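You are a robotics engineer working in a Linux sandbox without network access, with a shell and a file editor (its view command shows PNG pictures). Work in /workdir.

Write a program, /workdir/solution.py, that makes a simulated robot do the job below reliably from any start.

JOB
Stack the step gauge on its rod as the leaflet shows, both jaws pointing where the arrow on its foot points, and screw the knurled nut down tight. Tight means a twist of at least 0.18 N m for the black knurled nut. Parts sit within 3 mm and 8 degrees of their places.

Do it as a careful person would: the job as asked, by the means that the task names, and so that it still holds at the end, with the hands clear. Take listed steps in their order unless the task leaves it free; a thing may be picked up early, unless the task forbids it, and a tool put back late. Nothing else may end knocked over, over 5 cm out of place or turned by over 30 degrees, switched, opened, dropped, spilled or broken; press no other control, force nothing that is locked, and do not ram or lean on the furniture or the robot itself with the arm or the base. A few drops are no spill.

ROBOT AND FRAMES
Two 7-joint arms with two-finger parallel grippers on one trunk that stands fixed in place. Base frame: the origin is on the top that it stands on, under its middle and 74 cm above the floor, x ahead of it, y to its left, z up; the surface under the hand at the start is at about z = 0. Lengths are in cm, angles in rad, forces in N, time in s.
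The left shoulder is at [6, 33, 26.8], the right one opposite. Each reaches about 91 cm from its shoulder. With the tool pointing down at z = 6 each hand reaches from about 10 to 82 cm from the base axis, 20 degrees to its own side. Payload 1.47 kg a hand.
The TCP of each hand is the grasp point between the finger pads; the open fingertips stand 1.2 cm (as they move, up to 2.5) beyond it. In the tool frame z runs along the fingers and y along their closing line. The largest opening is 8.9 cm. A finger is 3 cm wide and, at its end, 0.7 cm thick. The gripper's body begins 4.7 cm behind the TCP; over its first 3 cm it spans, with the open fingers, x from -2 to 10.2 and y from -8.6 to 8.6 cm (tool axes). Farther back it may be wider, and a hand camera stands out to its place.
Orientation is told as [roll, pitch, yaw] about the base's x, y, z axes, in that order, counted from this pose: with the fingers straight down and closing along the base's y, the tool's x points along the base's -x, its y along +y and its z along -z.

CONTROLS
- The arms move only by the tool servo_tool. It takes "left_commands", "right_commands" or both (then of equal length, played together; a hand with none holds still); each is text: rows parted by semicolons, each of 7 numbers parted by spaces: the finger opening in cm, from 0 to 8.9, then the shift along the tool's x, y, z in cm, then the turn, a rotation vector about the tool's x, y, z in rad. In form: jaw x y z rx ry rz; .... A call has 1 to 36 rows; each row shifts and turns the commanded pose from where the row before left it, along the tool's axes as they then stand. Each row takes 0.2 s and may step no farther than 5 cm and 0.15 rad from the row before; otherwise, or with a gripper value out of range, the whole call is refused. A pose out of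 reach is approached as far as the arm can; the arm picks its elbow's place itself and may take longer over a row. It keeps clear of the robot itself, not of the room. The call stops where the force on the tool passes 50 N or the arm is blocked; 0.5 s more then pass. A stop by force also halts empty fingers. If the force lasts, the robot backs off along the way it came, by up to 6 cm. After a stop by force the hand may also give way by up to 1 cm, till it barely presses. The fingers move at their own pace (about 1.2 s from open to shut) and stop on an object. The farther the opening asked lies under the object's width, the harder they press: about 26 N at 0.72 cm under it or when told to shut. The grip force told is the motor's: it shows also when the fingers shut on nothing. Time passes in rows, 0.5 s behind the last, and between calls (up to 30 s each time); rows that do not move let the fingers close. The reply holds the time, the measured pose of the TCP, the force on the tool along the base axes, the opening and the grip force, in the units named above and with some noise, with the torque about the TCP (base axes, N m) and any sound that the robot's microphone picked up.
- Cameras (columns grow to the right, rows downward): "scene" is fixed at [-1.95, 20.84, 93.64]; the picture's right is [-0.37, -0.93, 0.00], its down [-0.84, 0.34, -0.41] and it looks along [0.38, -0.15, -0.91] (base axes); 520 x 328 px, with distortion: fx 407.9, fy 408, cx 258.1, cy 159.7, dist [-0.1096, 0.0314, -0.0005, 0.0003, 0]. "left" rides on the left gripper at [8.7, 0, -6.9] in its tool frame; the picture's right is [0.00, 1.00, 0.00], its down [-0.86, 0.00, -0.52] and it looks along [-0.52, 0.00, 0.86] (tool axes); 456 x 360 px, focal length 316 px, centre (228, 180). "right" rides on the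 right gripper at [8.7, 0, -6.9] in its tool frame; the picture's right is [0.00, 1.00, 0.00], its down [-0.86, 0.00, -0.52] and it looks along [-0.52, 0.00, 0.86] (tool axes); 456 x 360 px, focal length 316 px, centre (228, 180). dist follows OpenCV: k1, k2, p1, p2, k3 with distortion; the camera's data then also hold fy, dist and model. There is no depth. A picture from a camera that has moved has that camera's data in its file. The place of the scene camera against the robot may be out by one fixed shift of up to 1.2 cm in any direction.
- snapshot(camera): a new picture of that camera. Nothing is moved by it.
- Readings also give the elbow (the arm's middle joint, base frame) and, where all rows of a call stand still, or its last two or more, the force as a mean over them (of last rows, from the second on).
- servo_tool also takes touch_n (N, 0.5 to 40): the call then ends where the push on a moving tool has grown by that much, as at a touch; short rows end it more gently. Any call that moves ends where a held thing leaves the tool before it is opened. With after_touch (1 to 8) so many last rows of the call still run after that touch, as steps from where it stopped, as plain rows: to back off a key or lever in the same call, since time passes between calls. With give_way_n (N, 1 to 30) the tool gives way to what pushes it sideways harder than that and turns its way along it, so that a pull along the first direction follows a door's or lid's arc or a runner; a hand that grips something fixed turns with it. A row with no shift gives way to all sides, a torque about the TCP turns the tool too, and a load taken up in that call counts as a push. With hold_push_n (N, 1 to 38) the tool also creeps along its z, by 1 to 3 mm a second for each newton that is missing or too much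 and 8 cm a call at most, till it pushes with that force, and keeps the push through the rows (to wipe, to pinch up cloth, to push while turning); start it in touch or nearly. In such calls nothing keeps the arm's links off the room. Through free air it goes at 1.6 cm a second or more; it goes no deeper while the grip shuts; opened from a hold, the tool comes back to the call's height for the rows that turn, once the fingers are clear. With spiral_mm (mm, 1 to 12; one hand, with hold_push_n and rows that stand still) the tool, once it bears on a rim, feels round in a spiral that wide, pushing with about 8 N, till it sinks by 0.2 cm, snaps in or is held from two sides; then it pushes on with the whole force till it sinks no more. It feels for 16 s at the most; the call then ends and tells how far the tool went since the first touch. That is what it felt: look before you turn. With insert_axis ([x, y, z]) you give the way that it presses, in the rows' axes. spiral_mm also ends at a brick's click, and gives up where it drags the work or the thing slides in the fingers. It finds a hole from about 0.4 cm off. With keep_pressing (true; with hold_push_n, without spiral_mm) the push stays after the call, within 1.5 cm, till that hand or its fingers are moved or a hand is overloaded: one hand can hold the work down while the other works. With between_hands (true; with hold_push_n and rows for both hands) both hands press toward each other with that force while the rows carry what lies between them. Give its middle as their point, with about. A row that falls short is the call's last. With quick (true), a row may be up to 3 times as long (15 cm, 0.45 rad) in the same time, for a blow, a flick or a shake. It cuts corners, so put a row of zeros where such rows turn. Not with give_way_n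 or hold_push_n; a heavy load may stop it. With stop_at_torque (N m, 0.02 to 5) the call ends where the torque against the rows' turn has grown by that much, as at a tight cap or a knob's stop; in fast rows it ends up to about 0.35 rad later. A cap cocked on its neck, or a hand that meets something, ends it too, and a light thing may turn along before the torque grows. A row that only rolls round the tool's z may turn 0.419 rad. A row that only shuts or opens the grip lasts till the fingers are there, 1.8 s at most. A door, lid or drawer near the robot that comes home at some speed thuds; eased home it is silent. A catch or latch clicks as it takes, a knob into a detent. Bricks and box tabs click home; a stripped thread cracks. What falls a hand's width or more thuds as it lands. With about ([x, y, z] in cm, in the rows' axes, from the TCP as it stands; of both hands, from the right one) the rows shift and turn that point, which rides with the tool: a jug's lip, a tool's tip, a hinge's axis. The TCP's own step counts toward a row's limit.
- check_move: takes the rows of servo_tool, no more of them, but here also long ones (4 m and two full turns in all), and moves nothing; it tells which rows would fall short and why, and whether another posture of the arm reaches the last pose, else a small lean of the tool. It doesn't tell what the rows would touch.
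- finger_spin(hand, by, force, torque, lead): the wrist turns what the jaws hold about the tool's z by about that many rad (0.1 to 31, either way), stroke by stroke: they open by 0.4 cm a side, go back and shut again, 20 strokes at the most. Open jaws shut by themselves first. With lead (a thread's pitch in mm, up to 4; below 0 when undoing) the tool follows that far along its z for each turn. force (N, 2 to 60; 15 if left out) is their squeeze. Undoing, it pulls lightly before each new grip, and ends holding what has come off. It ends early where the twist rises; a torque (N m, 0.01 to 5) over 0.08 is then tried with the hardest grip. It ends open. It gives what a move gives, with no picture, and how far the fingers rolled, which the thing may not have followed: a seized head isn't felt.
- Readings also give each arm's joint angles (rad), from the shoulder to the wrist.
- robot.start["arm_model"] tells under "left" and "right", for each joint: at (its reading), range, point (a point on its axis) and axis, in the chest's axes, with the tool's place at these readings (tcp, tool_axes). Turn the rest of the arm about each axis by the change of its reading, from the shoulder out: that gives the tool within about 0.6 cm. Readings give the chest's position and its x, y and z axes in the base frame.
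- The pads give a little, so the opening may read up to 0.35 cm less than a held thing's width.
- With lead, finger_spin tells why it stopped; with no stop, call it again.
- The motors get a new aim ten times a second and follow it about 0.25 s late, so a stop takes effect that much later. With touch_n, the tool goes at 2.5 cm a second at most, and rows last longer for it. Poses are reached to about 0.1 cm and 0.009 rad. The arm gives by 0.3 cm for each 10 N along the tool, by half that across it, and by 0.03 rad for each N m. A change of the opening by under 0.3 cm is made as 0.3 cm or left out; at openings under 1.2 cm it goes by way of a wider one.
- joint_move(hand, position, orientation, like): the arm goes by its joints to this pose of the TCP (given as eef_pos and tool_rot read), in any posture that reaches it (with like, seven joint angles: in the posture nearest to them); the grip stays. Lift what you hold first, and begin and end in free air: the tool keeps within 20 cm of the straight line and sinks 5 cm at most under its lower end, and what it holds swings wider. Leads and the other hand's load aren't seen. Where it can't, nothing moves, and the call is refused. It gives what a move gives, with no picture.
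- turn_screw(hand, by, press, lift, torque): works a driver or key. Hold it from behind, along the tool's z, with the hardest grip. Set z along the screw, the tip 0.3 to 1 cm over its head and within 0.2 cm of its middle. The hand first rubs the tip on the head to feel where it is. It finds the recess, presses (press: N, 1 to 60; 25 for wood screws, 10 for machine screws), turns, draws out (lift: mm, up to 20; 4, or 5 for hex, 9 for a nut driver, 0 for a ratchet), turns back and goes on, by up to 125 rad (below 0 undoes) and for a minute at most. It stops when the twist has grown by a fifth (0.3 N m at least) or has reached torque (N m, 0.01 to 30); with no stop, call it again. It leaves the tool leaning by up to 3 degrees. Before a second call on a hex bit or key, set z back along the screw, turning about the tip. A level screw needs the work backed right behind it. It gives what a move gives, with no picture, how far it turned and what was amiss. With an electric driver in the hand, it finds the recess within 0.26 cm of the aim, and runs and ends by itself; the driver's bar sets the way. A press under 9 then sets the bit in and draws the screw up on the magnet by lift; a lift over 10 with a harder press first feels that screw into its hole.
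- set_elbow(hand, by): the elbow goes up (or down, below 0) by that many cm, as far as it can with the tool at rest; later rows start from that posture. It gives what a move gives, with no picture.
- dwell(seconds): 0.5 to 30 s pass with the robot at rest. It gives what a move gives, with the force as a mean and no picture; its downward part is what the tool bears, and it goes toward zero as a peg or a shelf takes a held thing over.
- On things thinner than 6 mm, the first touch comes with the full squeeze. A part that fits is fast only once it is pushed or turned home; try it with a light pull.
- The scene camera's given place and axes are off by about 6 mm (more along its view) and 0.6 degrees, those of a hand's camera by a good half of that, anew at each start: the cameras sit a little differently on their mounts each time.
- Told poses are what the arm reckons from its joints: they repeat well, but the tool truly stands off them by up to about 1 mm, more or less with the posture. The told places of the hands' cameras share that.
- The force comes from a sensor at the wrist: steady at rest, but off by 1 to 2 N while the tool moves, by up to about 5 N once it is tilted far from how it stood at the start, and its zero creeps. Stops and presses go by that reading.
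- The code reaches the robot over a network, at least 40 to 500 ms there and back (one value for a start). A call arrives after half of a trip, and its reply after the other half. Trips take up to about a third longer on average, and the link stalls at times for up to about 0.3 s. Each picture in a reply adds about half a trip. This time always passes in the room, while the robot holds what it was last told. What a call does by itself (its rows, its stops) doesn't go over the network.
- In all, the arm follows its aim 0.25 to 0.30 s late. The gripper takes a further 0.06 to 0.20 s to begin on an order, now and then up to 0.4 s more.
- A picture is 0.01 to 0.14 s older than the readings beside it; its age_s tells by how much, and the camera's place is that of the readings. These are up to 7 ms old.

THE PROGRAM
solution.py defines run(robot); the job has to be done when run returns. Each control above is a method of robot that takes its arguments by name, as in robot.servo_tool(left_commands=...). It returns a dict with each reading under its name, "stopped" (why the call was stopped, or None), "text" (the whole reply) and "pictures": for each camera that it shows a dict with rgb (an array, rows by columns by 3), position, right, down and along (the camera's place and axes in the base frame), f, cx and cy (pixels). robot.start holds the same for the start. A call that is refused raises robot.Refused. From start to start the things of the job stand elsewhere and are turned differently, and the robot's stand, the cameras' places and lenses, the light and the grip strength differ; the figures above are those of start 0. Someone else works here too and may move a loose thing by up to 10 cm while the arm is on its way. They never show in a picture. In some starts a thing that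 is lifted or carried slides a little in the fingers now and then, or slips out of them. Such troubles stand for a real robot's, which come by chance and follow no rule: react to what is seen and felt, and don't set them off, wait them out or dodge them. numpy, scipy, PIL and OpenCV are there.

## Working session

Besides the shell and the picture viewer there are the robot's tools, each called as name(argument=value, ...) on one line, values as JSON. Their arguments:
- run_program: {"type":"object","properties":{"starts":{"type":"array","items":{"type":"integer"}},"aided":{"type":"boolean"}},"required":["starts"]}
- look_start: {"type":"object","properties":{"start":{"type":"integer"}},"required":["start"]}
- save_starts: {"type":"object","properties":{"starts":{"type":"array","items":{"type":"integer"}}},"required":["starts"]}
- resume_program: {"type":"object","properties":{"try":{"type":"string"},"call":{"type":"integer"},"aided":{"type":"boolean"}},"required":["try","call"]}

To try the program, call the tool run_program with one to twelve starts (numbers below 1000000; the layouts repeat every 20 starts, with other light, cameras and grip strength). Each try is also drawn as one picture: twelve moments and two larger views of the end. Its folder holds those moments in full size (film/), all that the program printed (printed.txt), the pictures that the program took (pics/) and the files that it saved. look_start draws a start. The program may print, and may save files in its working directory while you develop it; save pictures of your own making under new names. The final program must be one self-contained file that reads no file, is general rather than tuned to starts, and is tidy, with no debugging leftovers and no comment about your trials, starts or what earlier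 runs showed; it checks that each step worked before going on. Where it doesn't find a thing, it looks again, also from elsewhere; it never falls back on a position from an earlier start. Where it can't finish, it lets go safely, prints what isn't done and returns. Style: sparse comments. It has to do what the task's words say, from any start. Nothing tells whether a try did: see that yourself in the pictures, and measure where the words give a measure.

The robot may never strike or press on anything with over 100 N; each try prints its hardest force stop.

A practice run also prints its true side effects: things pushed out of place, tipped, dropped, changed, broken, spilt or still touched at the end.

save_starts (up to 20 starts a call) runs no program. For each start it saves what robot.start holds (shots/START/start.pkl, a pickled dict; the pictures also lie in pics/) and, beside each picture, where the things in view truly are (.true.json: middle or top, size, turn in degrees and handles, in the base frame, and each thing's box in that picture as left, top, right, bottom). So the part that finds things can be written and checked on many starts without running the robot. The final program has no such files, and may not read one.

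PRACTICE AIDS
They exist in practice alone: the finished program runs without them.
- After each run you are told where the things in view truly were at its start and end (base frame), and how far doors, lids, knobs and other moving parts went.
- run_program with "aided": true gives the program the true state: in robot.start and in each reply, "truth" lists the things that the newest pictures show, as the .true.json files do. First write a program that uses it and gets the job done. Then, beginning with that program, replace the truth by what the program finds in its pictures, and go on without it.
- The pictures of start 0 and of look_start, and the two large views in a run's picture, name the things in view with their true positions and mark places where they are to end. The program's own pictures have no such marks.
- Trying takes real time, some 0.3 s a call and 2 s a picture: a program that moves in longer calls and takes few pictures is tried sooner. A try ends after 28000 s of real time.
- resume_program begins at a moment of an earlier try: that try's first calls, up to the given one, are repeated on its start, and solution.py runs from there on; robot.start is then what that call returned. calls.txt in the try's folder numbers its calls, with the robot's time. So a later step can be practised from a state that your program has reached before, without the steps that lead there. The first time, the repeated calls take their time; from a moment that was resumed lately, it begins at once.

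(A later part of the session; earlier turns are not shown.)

View /workdir/v/a.png

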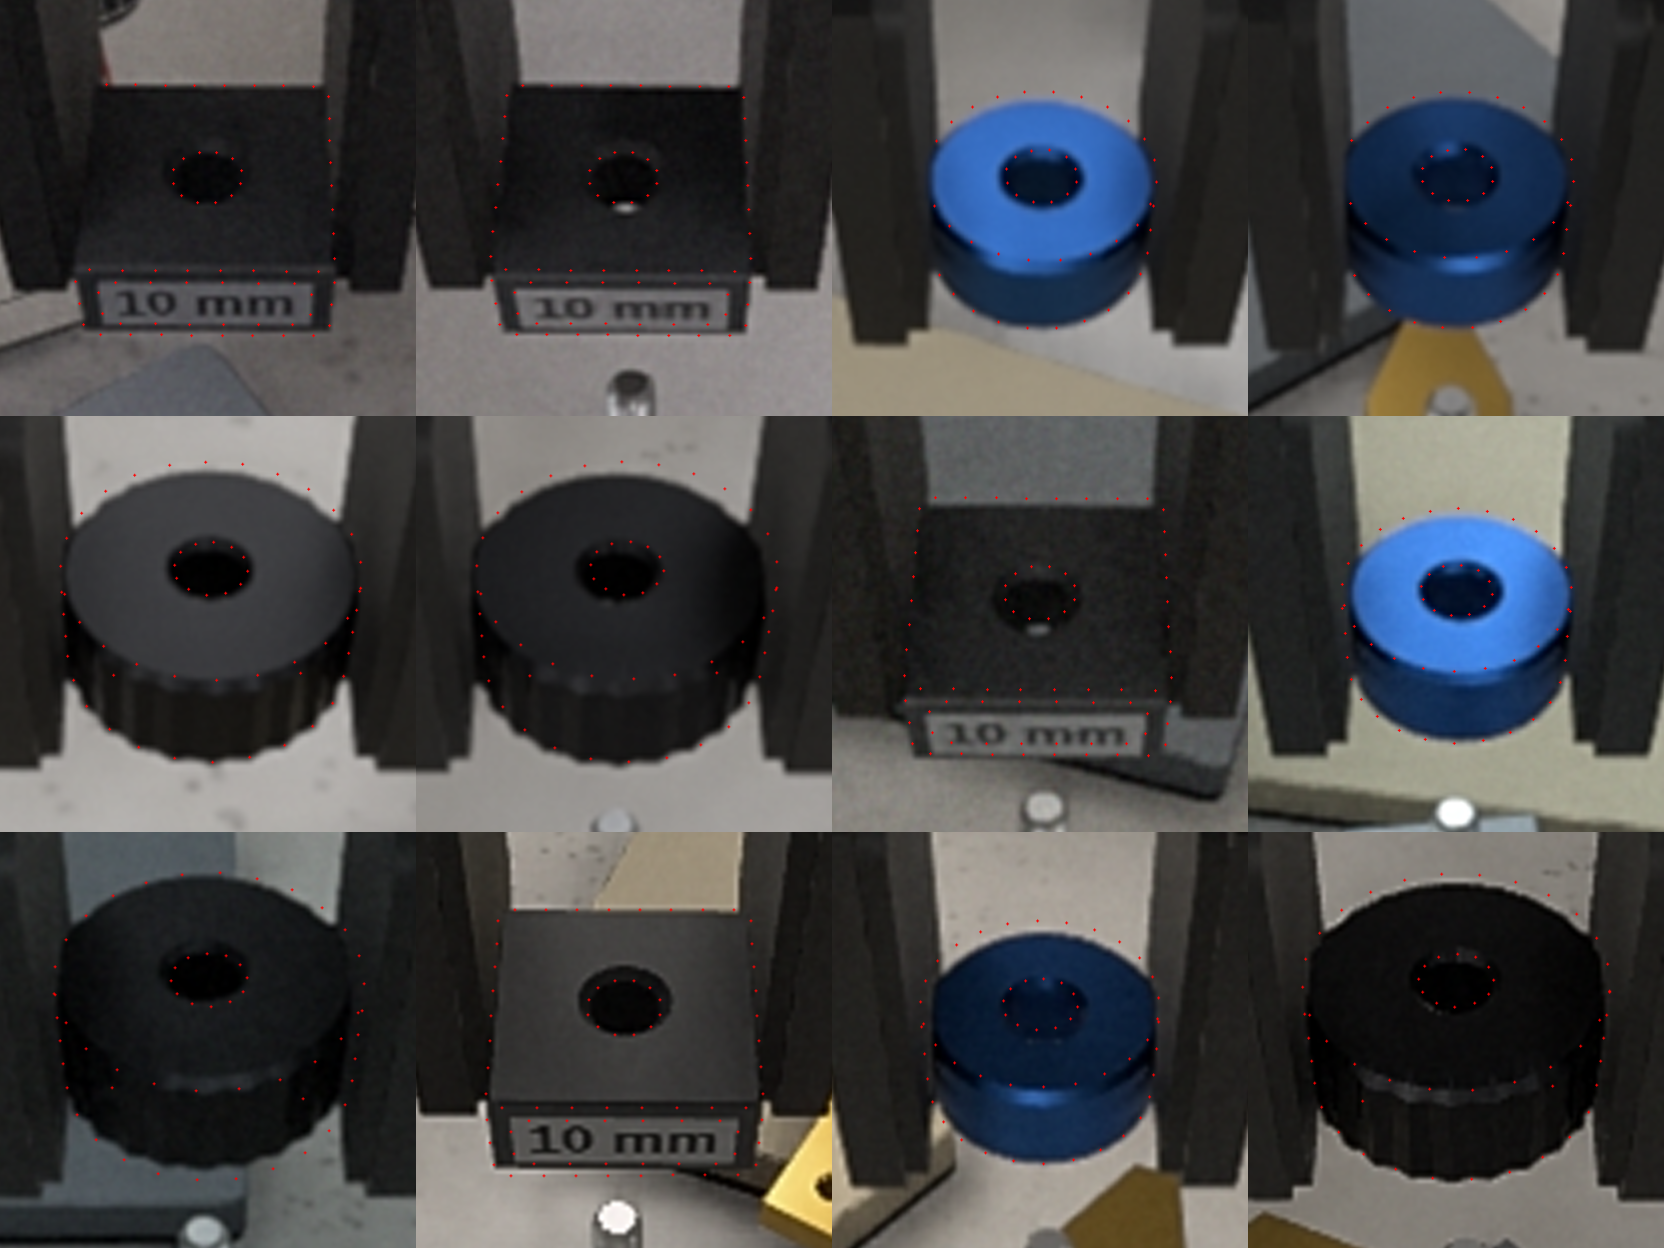

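```bash
cd /workdir; wc -l src/*.py dev/*.py; cat src/00_head.py src/10_shapes.py src/20_view.py
```

```text
   108 src/00_head.py
   144 src/10_shapes.py
   188 src/20_view.py
   223 src/22_find.py
   136 src/30_arm.py
   171 src/35_rig.py
   229 src/40_plan.py
   359 src/50_job.py
    34 dev/base.py
     6 dev/build.py
    27 dev/collect.py
    26 dev/data.py
    17 dev/exp1.py
    10 dev/exp2.py
     9 dev/held.py
    21 dev/kin0.py
     5 dev/load.py
    54 dev/meas.py
     9 dev/pics.py
    28 dev/rp.py
     7 dev/sheet.py
    26 dev/sm.py
    56 dev/spy.py
    18 dev/t_fix.py
     6 dev/t_one.py
    14 dev/t_parts.py
    21 dev/t_plan.py
    35 dev/t_shape.py
    11 dev/t_truth.py
  1998 total
"""Stacks the step gauge on its rod and screws the knurled nut down. Units: cm, rad, N."""
import itertools

import cv2
import numpy as np
from scipy import ndimage, sparse
from scipy.linalg import block_diag
from scipy.optimize import linear_sum_assignment
from scipy.spatial.transform import Rotation

HANDS = ("left", "right")
X, Y, Z = np.eye(3)
TOOL_DOWN = np.diag([-1.0, 1.0, -1.0])
CAMERA_AT = np.array([8.7, 0.0, -6.9])
CAMERA_AXES = np.array([[0.0, 1.0, 0.0], [-0.856, 0.0, -0.517], [-0.517, 0.0, 0.856]]).T
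rad = np.radians


class Trouble(Exception):
    """A step did not work."""


def turn(vector):
    return Rotation.from_rotvec(vector).as_matrix()


def turn_of(R):
    return Rotation.from_matrix(R).as_rotvec()


def unit(v):
    return v / np.maximum(np.linalg.norm(v, axis=-1, keepdims=True), 1e-9)


def heading(v):
    return np.arctan2(v[1], v[0])


class Pose:
    def __init__(self, p=(0, 0, 0), R=np.eye(3)):
        self.p, self.R = np.array(p, float), np.array(R, float)

    def __matmul__(self, other):
        return Pose(self(other.p), self.R @ other.R)

    def __call__(self, points):
        return np.asarray(points) @ self.R.T + self.p

    def inverse(self):
        return Pose(-self.R.T @ self.p, self.R.T)

    def shifted(self, by):
        return Pose(self.p + by, self.R)


class Boxes:
    """Oriented boxes: middles, axes and half sizes."""

    def __init__(self, c=(), R=(), half=()):
        self.c = np.array(c, float).reshape(-1, 3)
        self.R = np.array(R, float).reshape(-1, 3, 3)
        self.half = np.array(half, float).reshape(-1, 3)

    @classmethod
    def spanning(cls, *spans):
        s = np.sort(np.array(spans, float).reshape(-1, 3, 2), axis=2)
        return cls(s.mean(2), [np.eye(3)] * len(s), (s[..., 1] - s[..., 0]) / 2)

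    def __add__(self, other):
        return Boxes(np.r_[self.c, other.c], np.r_[self.R, other.R], np.r_[self.half, other.half])

    def at(self, pose):
        return Boxes(pose(self.c), pose.R @ self.R, self.half)

    def grown(self, by):
        return Boxes(self.c, self.R, np.maximum(self.half + by, 0.01))

    def hide(self, eye, points):
        """Which points lie behind or inside a box as seen from eye."""
        start = np.einsum("bij,bi->bj", self.R, eye - self.c)
        ray = (points.reshape(-1, 3) - eye) @ self.R
        ray[np.abs(ray) < 1e-9] = 1e-9
        middle, span = -start[:, None] / ray, self.half[:, None] / np.abs(ray)
        near, far = (middle - span).max(2), (middle + span).min(2)
        return ((near < far) & (near < 1) & (far > 0)).any(0).reshape(points.shape[:-1])

    def depth(self, points):
        """Distance of each point from the nearest box, below zero inside."""
        d = np.abs((points.reshape(1, -1, 3) - self.c[:, None]) @ self.R) - self.half[:, None]
        d = np.linalg.norm(np.maximum(d, 0), axis=2) + np.minimum(d.max(2), 0)
        return d.min(0, initial=99.0).reshape(points.shape[:-1])

    def gaps(self, others, within=3.0):
        """For each box a lower bound of its distance from the others (separating axes)."""
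        out = np.full(len(self.c), float(within))
        mine, theirs = ((np.abs(b.R) @ b.half[..., None])[..., 0] for b in (self, others))
        near = np.ones((len(self.c), len(others.c)), bool)
        for k in range(3):
            near &= np.abs(self.c[:, k, None] - others.c[:, k]) < mine[:, k, None] + theirs[:, k] + within
        i, j = np.nonzero(near)
        a, b = self.R[i].transpose(0, 2, 1), others.R[j].transpose(0, 2, 1)
        crossed = np.cross(a[:, :, None], b[:, None]).reshape(-1, 9, 3)
        axes = unit(np.concatenate([a, b, crossed], 1))
        apart = np.abs(axes @ (self.c[i] - others.c[j])[..., None]) - np.abs(axes @ self.R[i]) @ self.half[i, :, None]
        apart = (apart - np.abs(axes @ others.R[j]) @ others.half[j, :, None])[..., 0]
        apart[:, 6:][np.linalg.norm(crossed, axis=2) < 1e-3] = -99
        np.minimum.at(out, i, apart.max(1, initial=-99))
        return out


# Shapes. An edge row holds: point, tangent, the normals of both faces, outline-only flag, length it stands for.

def rectangle(x0, x1, y0, y1):
    return [(x0, y0), (x1, y0), (x1, y1), (x0, y1)]


def circle(radius, n=24, x=0.0):
    return [(x + radius * np.cos(a), radius * np.sin(a)) for a in np.arange(n) * 2 * np.pi / n]


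def line(a, b, step, first, second, outline=False, weight=1.0):
    a, b = np.array(a, float), np.array(b, float)
    length = np.linalg.norm(b - a)
    n = max(1, round(length / step))
    return [[*(a + (b - a) * (i + 0.5) / n), *unit(b - a), *first, *second, outline, weight * length / n]
            for i in range(n)]


def prism(corners, z0, z1, step, smooth=False, bottom=True):
    corners, rows = np.array(corners, float), []
    ahead = np.roll(corners, -1, 0)
    normals = np.cross(np.c_[unit(ahead - corners), np.zeros(len(corners))], Z)
    for i, (a, b) in enumerate(zip(corners, ahead)):
        rows += line([*a, z1], [*b, z1], step, Z, normals[i])
        rows += line([*a, z0], [*b, z0], step, -Z, normals[i]) if bottom else []
        rows += line([*a, z0], [*a, z1], step, normals[i - 1], normals[i], smooth)
    return rows


class Kind:
    def __init__(self, name, edges, solid, hiding=None):
        self.name, self.edges, self.solid = name, np.array(edges, float), solid
        self.hiding = solid if hiding is None else hiding


def label_edges(weight):
    marks = [(1.2, y, z) for y, z in rectangle(-1.0, 1.0, -0.32, 0.32)]
    return [row for R in (turn(Z * i * np.pi / 2) for i in range(4)) for a, b in zip(marks, np.roll(marks, 1, 0))
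            for row in line(R @ a, R @ b, 0.35, R @ X, R @ X, weight=weight)]


def drum(radius, z0, z1):
    return Boxes([(0, 0, (z0 + z1) / 2)] * 6, [turn(Z * i * np.pi / 6) for i in range(6)],
                 [(0.98 * radius, 0.26 * radius, (z1 - z0) / 2)] * 6)


class Part(Kind):
    """A plate with an outline in x and y and a bore along z through the origin; the nut has a hub underneath.

    light and red are the ranges of its colour against the table; tilted by less than topple, it falls back upright."""

    def __init__(self, name, form, outline, height, light, red=(-4, 4), label=0.0, hub=0.0):
        self.form, self.outline, self.height, self.hub = form, np.array(outline, float), height, hub
        self.tones = np.array([light, red])
        self.topple = rad(22) if hub else np.arctan2(2.3, height) - rad(24)
        low, high = self.outline.min(0), self.outline.max(0)
        self.middle, top, bottom = np.array([*(low + high) / 2, 0]), height / 2, hub - height / 2
        self.corners = np.array([[*c, z] for c in outline for z in (bottom, top)])
        edges = prism(outline, bottom, top, 0.3, form == "round") + (label_edges(label) if label else [])
        bore = circle(0.35, 12)
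        for up, (a, b) in itertools.product((1, -1), zip(bore, np.roll(bore, 1, 0))):
            edges += line([*a, up * (top - 0.05)], [*b, up * (top - 0.05)], 1, up * Z, up * Z, weight=1.5)
        solid = {"block": Boxes.spanning([-1.2, 1.2, -1.2, 1.2, -top, top]), "round": drum(high[0], bottom, top),
                 "jaw": Boxes.spanning([-3.2, 1.2, -1.2, 1.2, -top, top], [-4.2, -3.2, -1.1, 1.1, -top, top],
                                       [-5.2, -4.2, -0.75, 0.75, -top, top])}[form]
        if hub:
            rows = np.array(prism(circle(0.95), -top, bottom, 0.3, True))
            rows = rows[rows[:, 8] < 0.5]
            rim = rows[:, 12] == 0
            rows[rim, 9:12] = unit(rows[rim, 9:12] - Z)
            edges, solid = edges + rows.tolist(), solid + drum(0.95, -top, bottom)
            self.corners = np.r_[self.corners, [[*c, -top] for c in circle(0.95)]]
        super().__init__(name, edges, solid)
        spins = {"block": 4, "jaw": 1, "round": 24}[form]
        self.symmetries = np.array([turn(Z * 2 * np.pi * i / spins) @ turn(X * flip)
                                    for flip in ((0,) if hub else (0, np.pi)) for i in range(spins)])


SQUARE = rectangle(-1.2, 1.2, -1.2, 1.2)
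BLADE = [(1.2, -1.2), (1.2, 1.2), (-3.2, 1.2), (-5.2, 0.4), (-5.2, -0.4), (-3.2, -1.2)]
TALL = Part("30 mm steel block", "block", SQUARE, 3.0, (-60, 50), label=0.5)
WHITE = Part("20 mm ceramic block", "block", SQUARE, 2.0, (-40, 50))
SHORT = Part("15 mm steel block", "block", SQUARE, 1.5, (-60, 50), label=0.5)
CARBIDE = Part("10 mm carbide block", "block", SQUARE, 1.0, (-95, -32), label=0.7)
JAW = Part("jaw", "jaw", BLADE, 1.0, (-95, 60), (6, 30))
COLLAR = Part("collar", "round", circle(1.09), 1.0, (-105, 10), (-35, -8))
NUT = Part("nut", "round", circle(1.39), 1.6, (-170, -78), hub=0.42)
STACK = (TALL, JAW, WHITE, CARBIDE, JAW, SHORT, COLLAR, NUT)

# The foot's origin lies under the rod, its fence stands toward +y and its arrow points along -x.
PLATE_TOP, STACK_BASE, FENCE_TOP, ROD_TOP, BOARD_TOP = 2.0, 2.2, 11.2, 14.6, 1.8
FOOT = Kind("foot",
            prism(rectangle(-6, 6, -4.24, 4.24), 0, PLATE_TOP - 0.06, 0.6, bottom=False)
            + prism(rectangle(-1.5, 1.5, 1.42, 2.32), PLATE_TOP, FENCE_TOP - 0.02, 0.4, bottom=False)
            + [row for row in prism(circle(0.29), PLATE_TOP + 3, ROD_TOP - 0.1, 0.5, True, False) if row[12]],
            Boxes.spanning([-6, 6, -4.25, 4.25, 0, PLATE_TOP], [-1.5, 1.5, 1.4, 2.33, 0, FENCE_TOP],
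                           [-0.3, 0.3, -0.3, 0.3, 0, ROD_TOP]),
            Boxes.spanning([-6, 6, -4.25, 4.25, 0, PLATE_TOP - 0.05], [-1.5, 1.5, 1.42, 2.32, 0, FENCE_TOP],
                           [-0.22, 0.22, -0.22, 0.22, 0, ROD_TOP]))
BOARD = Kind("board",
             [row for R in (turn(Z * i * np.pi / 2) for i in range(4))
              for row in line(R @ [7.97, -7, BOARD_TOP - 0.06], R @ [7.97, 7, BOARD_TOP - 0.06], 0.7, Z, R @ X, True)],
             Boxes.spanning([-8, 8, -7.6, 7.6, 0, BOARD_TOP], [-7.6, 7.6, -8, 8, 0, BOARD_TOP]))


def leaflet_kind():
    face = Pose((0, 0, 0.2), turn(X * rad(62)))
    strokes = [(-20.3, v, 20.3, v) for v in (0.8, 9.4, 18.0)] + [(-21, 0, 21, 0), (-21, 0, -21, 20), (21, 0, 21, 20)]
    strokes += [(-10.15, 0.8, -10.15, 20), (0, 9.4, 0, 20), (10.15, 9.4, 10.15, 20), (5.1, 0.8, 5.1, 9.4)]
    strokes += 2 * [(8, 1.15, 17.7, 1.15), (8, 7.7, 17.7, 7.7), (8, 1.15, 8, 7.7), (17.7, 1.15, 17.7, 7.7)]
    edges = [row for u0, v0, u1, v1 in strokes
             for row in line(face([u0, v0, 0]), face([u1, v1, 0]), 2.5, face.R @ Z, face.R @ Z)]
    sheet = Boxes.spanning([-21, 21, 0, 30, -0.6, 0]).at(face)
    return Kind("leaflet", edges, sheet.grown(0.5) + Boxes.spanning([-21, 21, 1, 20, 0, 1], [-21, 21, 10, 20, 0, 20]), sheet)


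LEAFLET = leaflet_kind()
BENCH = Kind("bench behind the leaflet", [], Boxes.spanning([10, 60, -90, 90, 0, 90]))
FLAT, FREE = np.eye(6)[:, [0, 1, 5]], np.eye(6)


class Thing:
    """A kind at a pose; ways holds the motions (shift, turn) that a fit may give it."""

    def __init__(self, kind, pose, ways=FLAT):
        self.kind, self.pose, self.ways, self.score, self.share = kind, pose, ways, 0.0, 0.0

    @property
    def middle(self):
        return self.pose(self.kind.middle)

    @property
    def tilt(self):
        return np.arccos(np.clip((self.kind.symmetries[:, :, 2] @ self.pose.R[2]).max(), -1, 1))


def solids(things):
    return sum((t.kind.solid.at(t.pose) for t in things), Boxes())


def hiders(things):
    return sum((t.kind.hiding.at(t.pose) for t in things), Boxes()).grown(-0.03)


# Pictures

CHANNELS = np.array([[35.0, 35, 35], [20, 0, -20], [-10, 20, -10]])
BINS = 8
NORMALS = np.arange(BINS) * np.pi / BINS
CHANCE = 0.33


def sample(image, uv):
    flat = np.asarray(uv, np.float32).reshape(-1, 2)
    rows = np.resize(flat, (len(flat) // 1024 + 1, 1024, 2)) if len(flat) else np.zeros((1, 1, 2), np.float32)
    out = cv2.remap(image, rows, None, cv2.INTER_LINEAR, borderMode=cv2.BORDER_REPLICATE)
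    return out.reshape(-1, *image.shape[2:])[:len(flat)].reshape(uv.shape[:-1] + image.shape[2:])


class View:
    """A picture of a hand camera, with a map of its edges by direction."""

    def __init__(self, picture, arm):
        self.arm, self.tool = arm, arm.pose
        self.mount = Pose(picture["position"], np.array([picture[k] for k in ("right", "down", "along")]).T)
        self.f, self.centre = picture["f"], np.array([picture["cx"], picture["cy"]]) - 0.5
        self.fingers = finger_boxes(arm.span + 0.3 if arm.held else arm.width).at(arm.pose)
        self.held = arm.held.solid.at(arm.pose @ arm.grasp) if arm.held else Boxes()
        rgb = cv2.GaussianBlur(picture["rgb"].astype(np.float32), (0, 0), 0.7) + 40
        self.size = np.array(rgb.shape[1::-1])
        self.image, self.tone = cv2.transform(rgb, CHANNELS), cv2.transform(np.log(rgb), CHANNELS)
        self.gain = 1 / cv2.GaussianBlur(rgb.mean(2), (0, 0), 5)
        self.table = np.median(self.tone[rgb[..., 1] >= np.median(rgb[..., 1])][::7], 0)
        self.edges = self.edge_maps()

    def edge_maps(self):
        dx, dy = (cv2.Sobel(self.image, -1, *d, scale=1 / 8) for d in ((1, 0), (0, 1)))
        x, y = np.meshgrid(np.arange(-4, 5), np.arange(-4, 5))
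        slopes, ridges = [], []
        for c, s in zip(np.cos(NORMALS), np.sin(NORMALS)):
            across, along = x * c + y * s, y * c - x * s
            stroke = np.exp(-(across / 0.6) ** 2 - (along / 2.6) ** 2)
            slope = cv2.filter2D(dx * float(c) + dy * float(s), -1, stroke / stroke.sum())
            slope = np.sqrt(cv2.transform(slope * slope, np.ones((1, 3))))
            beside = np.exp(-((np.abs(across) - 2.2) / 0.6) ** 2 - (along / 0.8) ** 2)
            crest = cv2.dilate(slope, ((np.abs(along) < 0.6) & (np.abs(across) < 1.6)).astype(np.uint8))
            ridges.append(self.gain * np.maximum(slope - cv2.filter2D(slope, -1, beside / beside.sum()), 0))
            slopes.append((slope, crest))
        (slope, crest), ridge = np.swapaxes(slopes, 0, 1), np.array(ridges)
        floor = 0.5 + 1.5 * float(np.median((slope * self.gain)[:, ::4, ::4]))
        own = (slope / (slope.max(0) + 1e-6) * (slope / (crest + 1e-6)) ** 2) ** 2
        return ridge ** 2 / (ridge ** 2 + floor ** 2) * own

    @property
    def eye(self):
        return self.mount @ Pose(self.arm.lens[:3], turn(self.arm.lens[3:]))

    def project(self, points):
        eye = self.eye
        q = (points - eye.p) @ eye.R
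        return q[..., :2] / np.maximum(q[..., 2:], 0.1) * self.f + self.centre

    def scale(self, point):
        return self.f / max(1.0, (point - self.eye.p) @ self.eye.R[:, 2])

    def shows(self, points, cover=Boxes()):
        uv = self.project(points)
        inside = ((uv > 3) & (uv < self.size - 4)).all(-1)
        return inside & ~(self.fingers.grown(0.08) + self.held + cover).hide(self.eye.p, points)

    def trace(self, edges, R, p):
        """Edge points for one or many rotations: places, pixels, pixel normals and visible length in cm."""
        back = np.swapaxes(R, -1, -2)
        points = edges[:, :3] @ back + p
        sight = unit(self.eye.p - points)
        first, second = [((edges[:, k:k + 3] @ back) * sight).sum(-1) for k in (6, 9)]
        facing = np.where(edges[:, 12] > 0, (first > 0) != (second > 0), (first > 0) | (second > 0))
        facing &= (edges[:, 6:9] != edges[:, 9:12]).any(1) | (first > 0.2)
        tangent = edges[:, 3:6] @ back
        uv = self.project(points)
        along = unit(self.project(points + 0.01 * tangent) - uv)
        length = edges[:, 13] * np.linalg.norm(np.cross(tangent, sight), axis=-1) * facing
        return points, uv, along[..., ::-1] * [-1, 1], length

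    def visible(self, thing, cover):
        points, uv, normal, length = self.trace(thing.kind.edges, thing.pose.R, thing.pose.p)
        if not isinstance(thing.kind, Part):
            cover = cover + hiders([thing]).grown(-0.04)
        keep = length > 0.01
        keep[keep] = self.shows(points[keep], cover)
        return points[keep], uv[keep], normal[keep], length[keep]

    def strength(self, uv, normal, maps=None):
        maps = self.edges if maps is None else maps
        u, v = np.moveaxis(np.clip(np.round(uv), 0, self.size - 1).astype(int), -1, 0)
        return maps[bin_of(normal), v, u]

    def widened(self, pixels):
        size = 2 * max(1, round(pixels)) + 1
        return np.array([cv2.blur(cv2.dilate(m, np.ones((size, size))), (size, size)) for m in self.edges])

    def patch(self, spot, axes, cell, half):
        """The edge maps beyond chance around spot, widened, on a grid across the line of sight."""
        steps = np.arange(-2 * half, 2 * half + 1) * cell / 2
        uv = self.project(spot + steps[:, None] * axes[0] + steps[:, None, None] * axes[1])
        fine = np.array([sample(m, uv) for m in self.edges])
        fine = np.maximum(fine, 0.8 * np.maximum(np.roll(fine, 1, 0), np.roll(fine, -1, 0)))
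        wide = np.array([cv2.GaussianBlur(cv2.dilate(m, np.ones((3, 3))), (0, 0), 0.8) for m in fine])
        return ((wide - CHANCE) * ((uv > 0) & (uv < self.size)).all(-1))[:, ::2, ::2].astype(np.float32)

    def silhouette(self, boxes):
        mask = np.zeros(self.size[::-1], np.uint8)
        signs = np.array(list(itertools.product((-1, 1), repeat=3)))
        for c, R, half in zip(boxes.c, boxes.R, boxes.half):
            corners = c + signs * half @ R.T
            ahead = (corners - self.eye.p) @ self.eye.R[:, 2] > 0.5
            if ahead.sum() > 2:
                cv2.fillConvexPoly(mask, cv2.convexHull(np.round(self.project(corners[ahead])).astype(np.int32)), 1)
        return mask > 0

    def offsets(self, uv, normal, reach):
        """How far along each normal the picture's edge lies, and how clear it is."""
        steps = np.arange(-reach - 0.5, reach + 0.6, 0.25)
        along = normal[:, None, ::-1] * [-1, 1]
        profile = sum(sample(self.image, uv[:, None] + steps[:, None] * normal[:, None] + k * along) for k in (-1.2, 0, 1.2))
        slope, steps = np.linalg.norm(profile[:, 4:] - profile[:, :-4], axis=2) / 3, steps[2:-2]
        slope = ndimage.gaussian_filter1d(slope, 1.2, axis=1, mode="nearest") * sample(self.gain, uv)[:, None]
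        peak = np.zeros(slope.shape, bool)
        peak[:, 1:-1] = (slope[:, 1:-1] >= slope[:, 2:]) & (slope[:, 1:-1] >= slope[:, :-2])
        merit = peak * slope / (slope + 8) * np.exp(-(steps / reach) ** 2)
        best, rows = np.clip(merit.argmax(1), 1, len(steps) - 2), np.arange(len(uv))
        a, b, c = (slope[rows, best + k] for k in (-1, 0, 1))
        fine = np.clip((a - c) / np.minimum(a - 2 * b + c, -1e-6), -1, 1) / 8
        return steps[best] + fine, peak.any(1) * b ** 2 / (b ** 2 + 16)


def bin_of(normal):
    return np.round(np.arctan2(normal[..., 1], normal[..., 0]) * BINS / np.pi).astype(int) % BINS


def fit(things, views, reaches, cover=Boxes(), lenses=()):
    """Draws the things' edges onto the pictures' edges; also corrects the cameras of the arms in lenses."""
    ends = np.cumsum([0] + [t.ways.shape[1] for t in things] + [6] * len(lenses))
    prior = block_diag(*[np.diag(np.abs(t.ways).T @ [2, 2, 2, 5, 5, 5]) for t in things], *[a.lens_weight for a in lenses])
    moved, normal_matrix = np.zeros(ends[-1]), prior
    for reach in reaches:
        rows, gaps, weights = [], [], []
        for (i, thing), view in itertools.product(enumerate(things), views):
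            points, uv, normal, length = view.visible(thing, cover + hiders(things[:i] + things[i + 1:]))
            if len(uv) < 3:
                continue
            gap, clear = view.offsets(uv, normal, reach)
            eye = view.eye
            q = (points - eye.p) @ eye.R
            a = np.c_[normal, -(normal * q[:, :2]).sum(1) / q[:, 2]] * view.f / q[:, 2:]
            b = a @ eye.R.T
            J = np.zeros((len(uv), ends[-1]))
            J[:, ends[i]:ends[i + 1]] = np.c_[b, np.cross(points - thing.pose.p, b)] @ thing.ways
            if view.arm in lenses:
                k = len(things) + lenses.index(view.arm)
                J[:, ends[k]:ends[k + 1]] = np.c_[-a, np.cross(a, q)]
            rows.append(J)
            gaps.append(gap)
            weights.append(clear * np.minimum(length, 0.4))
        if not rows:
            return
        J, gap, weight = np.concatenate(rows), np.concatenate(gaps), np.concatenate(weights)
        step = np.zeros(ends[-1])
        for width in (0.7, 0.4, 0.25):
            w = weight / (1 + ((gap - J @ step) / (width * reach)) ** 2)
            normal_matrix = J.T * w @ J + prior
            step = np.linalg.solve(normal_matrix, J.T @ (w * gap) - prior @ moved)
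        for thing, a, b in zip(things, ends, ends[1:]):
            motion = thing.ways @ step[a:b]
            thing.pose = Pose(thing.pose.p + motion[:3], turn(motion[3:]) @ thing.pose.R)
        for arm, a in zip(lenses, ends[len(things):]):
            arm.lens = arm.lens + step[a:a + 6]
            moved[a:a + 6] += step[a:a + 6]
    for arm, a in zip(lenses, ends[len(things):]):
        arm.lens_weight = np.linalg.inv(np.linalg.inv(normal_matrix)[a:a + 6, a:a + 6])


def evidence(thing, views, cover=Boxes()):
    """Edge length per picture that is found beyond chance, and the share of the visible edges that is found."""
    found = total = 0.0
    for view in views:
        _, uv, normal, length = view.visible(thing, cover)
        strength = np.max([view.strength(uv + k * normal, normal) * (1 - 0.15 * abs(k)) for k in (-1.4, -0.7, 0, 0.7, 1.4)], 0)
        found, total = found + strength @ length, total + length.sum()
    return (found - CHANCE * total) / len(views), found / max(total, 1.0)
```

```bash
cd /workdir; cat src/22_find.py
```

```text
# Finding things

def table_grid(xs, ys, z):
    return np.array([(x, y, z) for x in xs for y in ys], float)


def find_fixture(kind, views, xs, ys, yaws):
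    """The best place on the table for a large thing, searched on a grid."""
    edges = kind.edges[kind.edges[:, 12] == 0][::2] if kind is FOOT else kind.edges[::1 + len(kind.edges) // 130]
    grid = table_grid(xs, ys, 0)
    scores = np.zeros((len(yaws), len(grid)))
    for view in views:
        maps = view.widened(0.4 * view.scale(grid.mean(0)))
        maps -= maps.mean() + 0.1
        for i, yaw in enumerate(yaws):
            points, _, normal, length = view.trace(edges, turn(Z * yaw), grid.mean(0))
            uv = view.project(points[length > 0] + (grid - grid.mean(0))[:, None])
            inside = ((uv > 0) & (uv < view.size)).all(-1)
            scores[i] += (view.strength(uv, normal[length > 0], maps) * inside) @ length[length > 0]
    tried = []
    for _ in range(8):
        i, j = np.unravel_index(scores.argmax(), scores.shape)
        scores[np.ix_(np.cos(yaws - yaws[i]) > 0.97, np.linalg.norm(grid - grid[j], axis=1) < 2.5)] = -np.inf
        thing = Thing(kind, Pose(grid[j], turn(Z * yaws[i])))
        fit([thing], views, (8, 6, 4))
        for view in views:
            copy = Thing(kind, thing.pose)
            fit([copy], [view], (5, 3))
            thing.score += evidence(copy, [view])[0] / len(views)
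        tried.append(thing)
    return max(tried, key=lambda t: t.score)


def find_boards(views, others):
    """The grey board is a square that is bluer than the table, the beige one a redder square."""
    xs, ys = np.arange(4, 62, 0.4), np.arange(-58, 58, 0.4)
    grid, total, count = table_grid(xs, ys, BOARD_TOP), 0.0, 0.0
    for view in views:
        seen = view.shows(grid, solids(others))
        red = sample(view.tone, view.project(grid))[:, 1]
        total, count = total + (red - np.median(red[seen])) * seen, count + seen
    tint = np.clip(total / np.maximum(count, 1), -1.8, 3.0).reshape(len(xs), -1).astype(np.float32)
    yaws, offsets = rad(np.arange(0, 90, 3)), table_grid(np.arange(-36, 37) * 0.4, np.arange(-36, 37) * 0.4, 0)
    scores = []
    for yaw in yaws:
        reach = np.abs(offsets @ turn(Z * yaw)).max(1).reshape(73, 73)
        inner, outer = reach < 8, (reach >= 8) & (reach < 10)
        scores.append(cv2.filter2D(tint, -1, inner / inner.sum() - outer / outer.sum()).ravel())
    boards = []
    for signed in (-np.array(scores), np.array(scores)):
        i, j = np.unravel_index(signed.argmax(), signed.shape)
        boards.append(Thing(BOARD, Pose(grid[j] * [1, 1, 0], turn(Z * yaws[i]))))
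        boards[-1].score = signed[i, j]
    return boards


def unexplained(views, things, grid):
    """For points over the table: how many edges and how much brass no known thing accounts for."""
    boards = [t for t in things if t.kind is BOARD]
    bulk = solids([t for t in things if t.kind is not BOARD]).grown(0.25) + BASES
    total, count = np.zeros((2, len(grid))), np.zeros(len(grid))
    for view in views:
        maps, blind = view.edges.copy(), view.silhouette(bulk + view.fingers.grown(0.2) + view.held.grown(0.3))
        for board, side in itertools.product(boards, range(4)):
            face = board.pose @ Pose(R=turn(Z * side * np.pi / 2))
            band = view.silhouette(Boxes.spanning([7.6, 8.4, -8.3, 8.3, 0, BOARD_TOP]).at(face))
            ends = view.project(face([[8, -8, 1], [8, 8, 1]]))
            k = bin_of((ends[1] - ends[0])[::-1] * [-1, 1])
            maps[(k + np.arange(-1, 2)) % BINS] *= ~band
        scale = view.scale(grid.mean(0))
        dense = np.array([cv2.GaussianBlur(m ** 2 * ~blind, (0, 0), 0.9 * scale) for m in maps])
        dense = np.sqrt(dense * np.roll(dense, BINS // 2, 0)).sum(0) * scale
        brass = np.float32(12) * ((view.tone[..., 1] > view.table[1] + 7) & ~blind)
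        uv = view.project(grid)
        seen = view.shows(grid) & (sample(blind.astype(np.float32), uv) < 0.5)
        total += np.array([sample(dense, uv), sample(cv2.GaussianBlur(brass, (0, 0), 1.3 * scale), uv)]) * seen
        count += seen
    return total / (count + 0.5)


def attitudes(part):
    """Rotations that cover every way the part can lie, about 11 degrees apart."""
    step = 0.2 if part.form != "jaw" else 0.15
    if part.form == "jaw":
        ups = [(p, r) for p in np.arange(-5, 6) * step for r in np.linspace(0, np.pi, 10, endpoint=False)]
        leans = [turn(Y * p) @ turn(X * r) for p, r in ups]
    else:
        spins = {"block": np.pi / 2, "round": 0.01}[part.form]
        leans = [turn(X * tilt) @ turn(Z * spin) for tilt in np.arange(17 if part.hub else 9) * np.pi / 16
                 for spin in np.linspace(0, spins, max(1, round(np.sin(tilt) * spins / step)), endpoint=False)]
    yaws = turn(np.linspace(0, 2 * np.pi, round(2 * np.pi / step / 4) * 4, endpoint=False)[:, None] * Z)
    return (yaws[:, None] @ np.array(leans)).reshape(-1, 3, 3).astype(np.float32)


ATTITUDES = {part: attitudes(part) for part in STACK}


def guesses(part, spot, views, count=3):
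    """The poses near spot whose edges suit the pictures best."""
    cell, play = 0.25, 10
    rotations, edges = ATTITUDES[part], part.edges[::2].astype(np.float32)
    half = int(np.linalg.norm(part.corners - part.middle, axis=1).max() / cell) + 1
    steps = np.array(list(itertools.product(np.arange(-4, 5) * 0.4, np.arange(-4, 5) * 0.4, np.arange(-3, 5) * 0.4)))
    scores = np.zeros((len(rotations), len(steps)), np.float32)
    for view in views:
        sight = unit(view.eye.p - spot)
        right = unit(np.cross(sight, view.eye.R[:, 1]))
        axes = np.array([right, np.cross(right, sight), sight], np.float32)
        local = axes @ rotations
        u, v = np.moveaxis(np.round(local[:, :2] @ (edges[:, :3] - part.middle).T / cell).astype(int) + half, 1, 0)
        du, dv = np.moveaxis(local[:, :2] @ edges[:, 3:6].T, 1, 0)
        first, second = (local[:, 2] @ edges[:, k:k + 3].T > 0.05 for k in (6, 9))
        length = 2 * edges[:, 13] * np.hypot(du, dv) * np.where(edges[:, 12] > 0, first != second, first | second)
        bins = np.round(np.arctan2(du, -dv) * BINS / np.pi).astype(int) % BINS
        side, seen = 2 * half + 1, length > 0
        template = sparse.csr_matrix((length[seen], ((bins * side + v) * side + u)[seen], np.r_[0, seen.sum(1).cumsum()]),
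                                     (len(rotations), BINS * side * side))
        patch = view.patch(spot, axes, cell, half + play)
        windows = np.lib.stride_tricks.sliding_window_view(patch, (2 * play + 1,) * 2, (1, 2))
        shift = np.clip(np.round(steps @ axes[:2].T / cell).astype(int) + play, 0, 2 * play)
        scores += (template @ windows.reshape(BINS * side * side, -1))[:, shift[:, 1] * (2 * play + 1) + shift[:, 0]]
    lowest = (rotations[:, 2] @ (part.corners - part.middle).T).min(1)[:, None] + spot[2] + steps[:, 2]
    scores[(lowest < -0.45) | (lowest > BOARD_TOP + 0.6)] = -np.inf
    for _ in range(count):
        i, j = np.unravel_index(scores.argmax(), scores.shape)
        R = turn(turn_of(rotations[i]))
        yield Thing(part, Pose(spot + steps[j] - R @ part.middle, R), FREE)
        alike = (rotations.reshape(-1, 9) @ (R @ part.symmetries).reshape(-1, 9).T).max(1) > 1 + 2 * np.cos(0.45)
        scores[alike] = -np.inf


def colour_fault(thing, views, cover):
    """How far the colour of a part lies outside the range of its kind."""
    part, rows = thing.kind, []
    ring = np.array([[*c, 0] for c in part.outline[::len(part.outline) // 4]])
    for view in views:
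        face = np.sign((view.eye.p - thing.pose.p) @ thing.pose.R[:, 2]) * part.height / 2 * Z
        points = thing.pose(np.r_[0.6 * ring + face, 0.5 * ring])
        seen = view.shows(points, cover)
        if seen.sum() > 3:
            rows.append(np.median(sample(view.tone, view.project(points[seen])), 0)[:2] - view.table[:2])
    tone = np.median(rows, 0) if rows else part.tones.mean(1)
    return np.abs(tone - np.clip(tone, *part.tones.T)) @ [0.1, 0.7]


def ground(things, point):
    """Height of the board or of the foot's plate under a point, else of the table."""
    tops = {BOARD: BOARD_TOP, FOOT: PLATE_TOP}
    return max((tops[t.kind] for t in things if t.kind in tops and solids([t]).depth(np.array([*point[:2], 0.9])) < 0),
               default=0.0)


def laid_flat(part, R):
    """The rotation nearest to R in which the part lies on a face, or on its rim."""
    up = R[2]
    faces = [Z, -Z] + {"block": [X, -X, Y, -Y], "jaw": [Y, -Y], "round": [unit(up * [1, 1, 0])]}[part.form]
    face = R @ max(faces, key=lambda f: f @ up)
    return turn(unit(np.cross(face, Z)) * np.arccos(min(1.0, face[2]))) @ R


def standing(part, R, middle, height):
    """The pose with this rotation whose middle is over the given one and whose lowest point is at height."""
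    return Pose([*(middle - R @ part.middle)[:2], height - (part.corners @ R[2]).min()], R)


def refined(thing, views, others):
    """Fits a part to the pictures, freely and lying flat, and rates it by edges, colour and support."""
    part, cover = thing.kind, hiders(others)
    free = Thing(part, thing.pose, FREE)
    fit([free], views, (4, 3, 2, 1.5), cover)
    options, R = [free], laid_flat(part, free.pose.R)
    flat = Thing(part, standing(part, R, free.middle, ground(others, free.middle)))
    slant = np.linalg.norm(turn_of(R @ free.pose.R.T))
    if slant < 0.3 and abs(flat.middle[2] - free.middle[2]) < 0.6:
        fit([flat], views, (3, 2, 1.5), cover)
        options = [flat] if slant < 0.06 else [flat, free]
    for option in options:
        lowest = option.pose(part.corners)[:, 2].min()
        gap = min(lowest, solids([option]).gaps(solids(others)).min())
        option.score, option.share = evidence(option, views, cover)
        option.score += 0.6 * (option is flat) - 8 * max(0.0, abs(gap) - 0.15)
        option.pose = option.pose.shifted(-lowest * Z * (abs(lowest) < 0.3))
    best = max(options, key=lambda t: t.score)
    best.score -= colour_fault(best, views, cover)
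    return best


def best_views(views, spot, others, count=5):
    cover = hiders([t for t in others if t.kind is not BOARD])
    around = spot + np.array([X, -X, Y, -Y]) + 0.3 * Z
    return sorted((v for v in views if v.shows(around, cover).sum() > 2), key=lambda v: -v.scale(spot))[:count]


def read_spot(spot, kinds, views, others):
    """For each kind its best pose near spot."""
    return {kind: max((refined(guess, views, others) for guess in guesses(kind, spot, views)), key=lambda t: t.score)
            for kind in kinds}


def find_parts(wanted, views, known):
    """Searches the pictures for the wanted parts, and returns those that it finds."""
    grid = table_grid(np.arange(2, 62, 0.4), np.arange(-62, 62, 0.4), BOARD_TOP)
    clutter, brass = unexplained(views, known, grid)
    spots, taken = [], []
    for heat, group in ((brass, [k for k in wanted if k is JAW]), (clutter, [k for k in wanted if k is not JAW])):
        for _ in range(len(group) and len(group) + 4):
            spot = grid[heat.argmax()]
            near = best_views(views, spot, known)
            if heat.max() > 2.0 and len(near) > 1:
                options = read_spot(spot, set(group), near, known + taken)
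                best = max(options.values(), key=lambda t: t.score)
                if best.score > 1.5:
                    spots.append(options)
                    taken.append(best)
                    beside = solids([best]).depth(grid * [1, 1, 0] + best.middle[2] * Z) < 1.2
                    clutter[beside] = brass[beside] = 0
            heat[np.linalg.norm(grid - spot, axis=1) < 1.6] = 0
    if not spots:
        return []
    scores = np.array([[max(0.0, s[k].score) if k in s else 0.0 for k in wanted] for s in spots])
    return [spots[i][wanted[j]] for i, j in zip(*linear_sum_assignment(-scores)) if scores[i, j] > 1.5]
```

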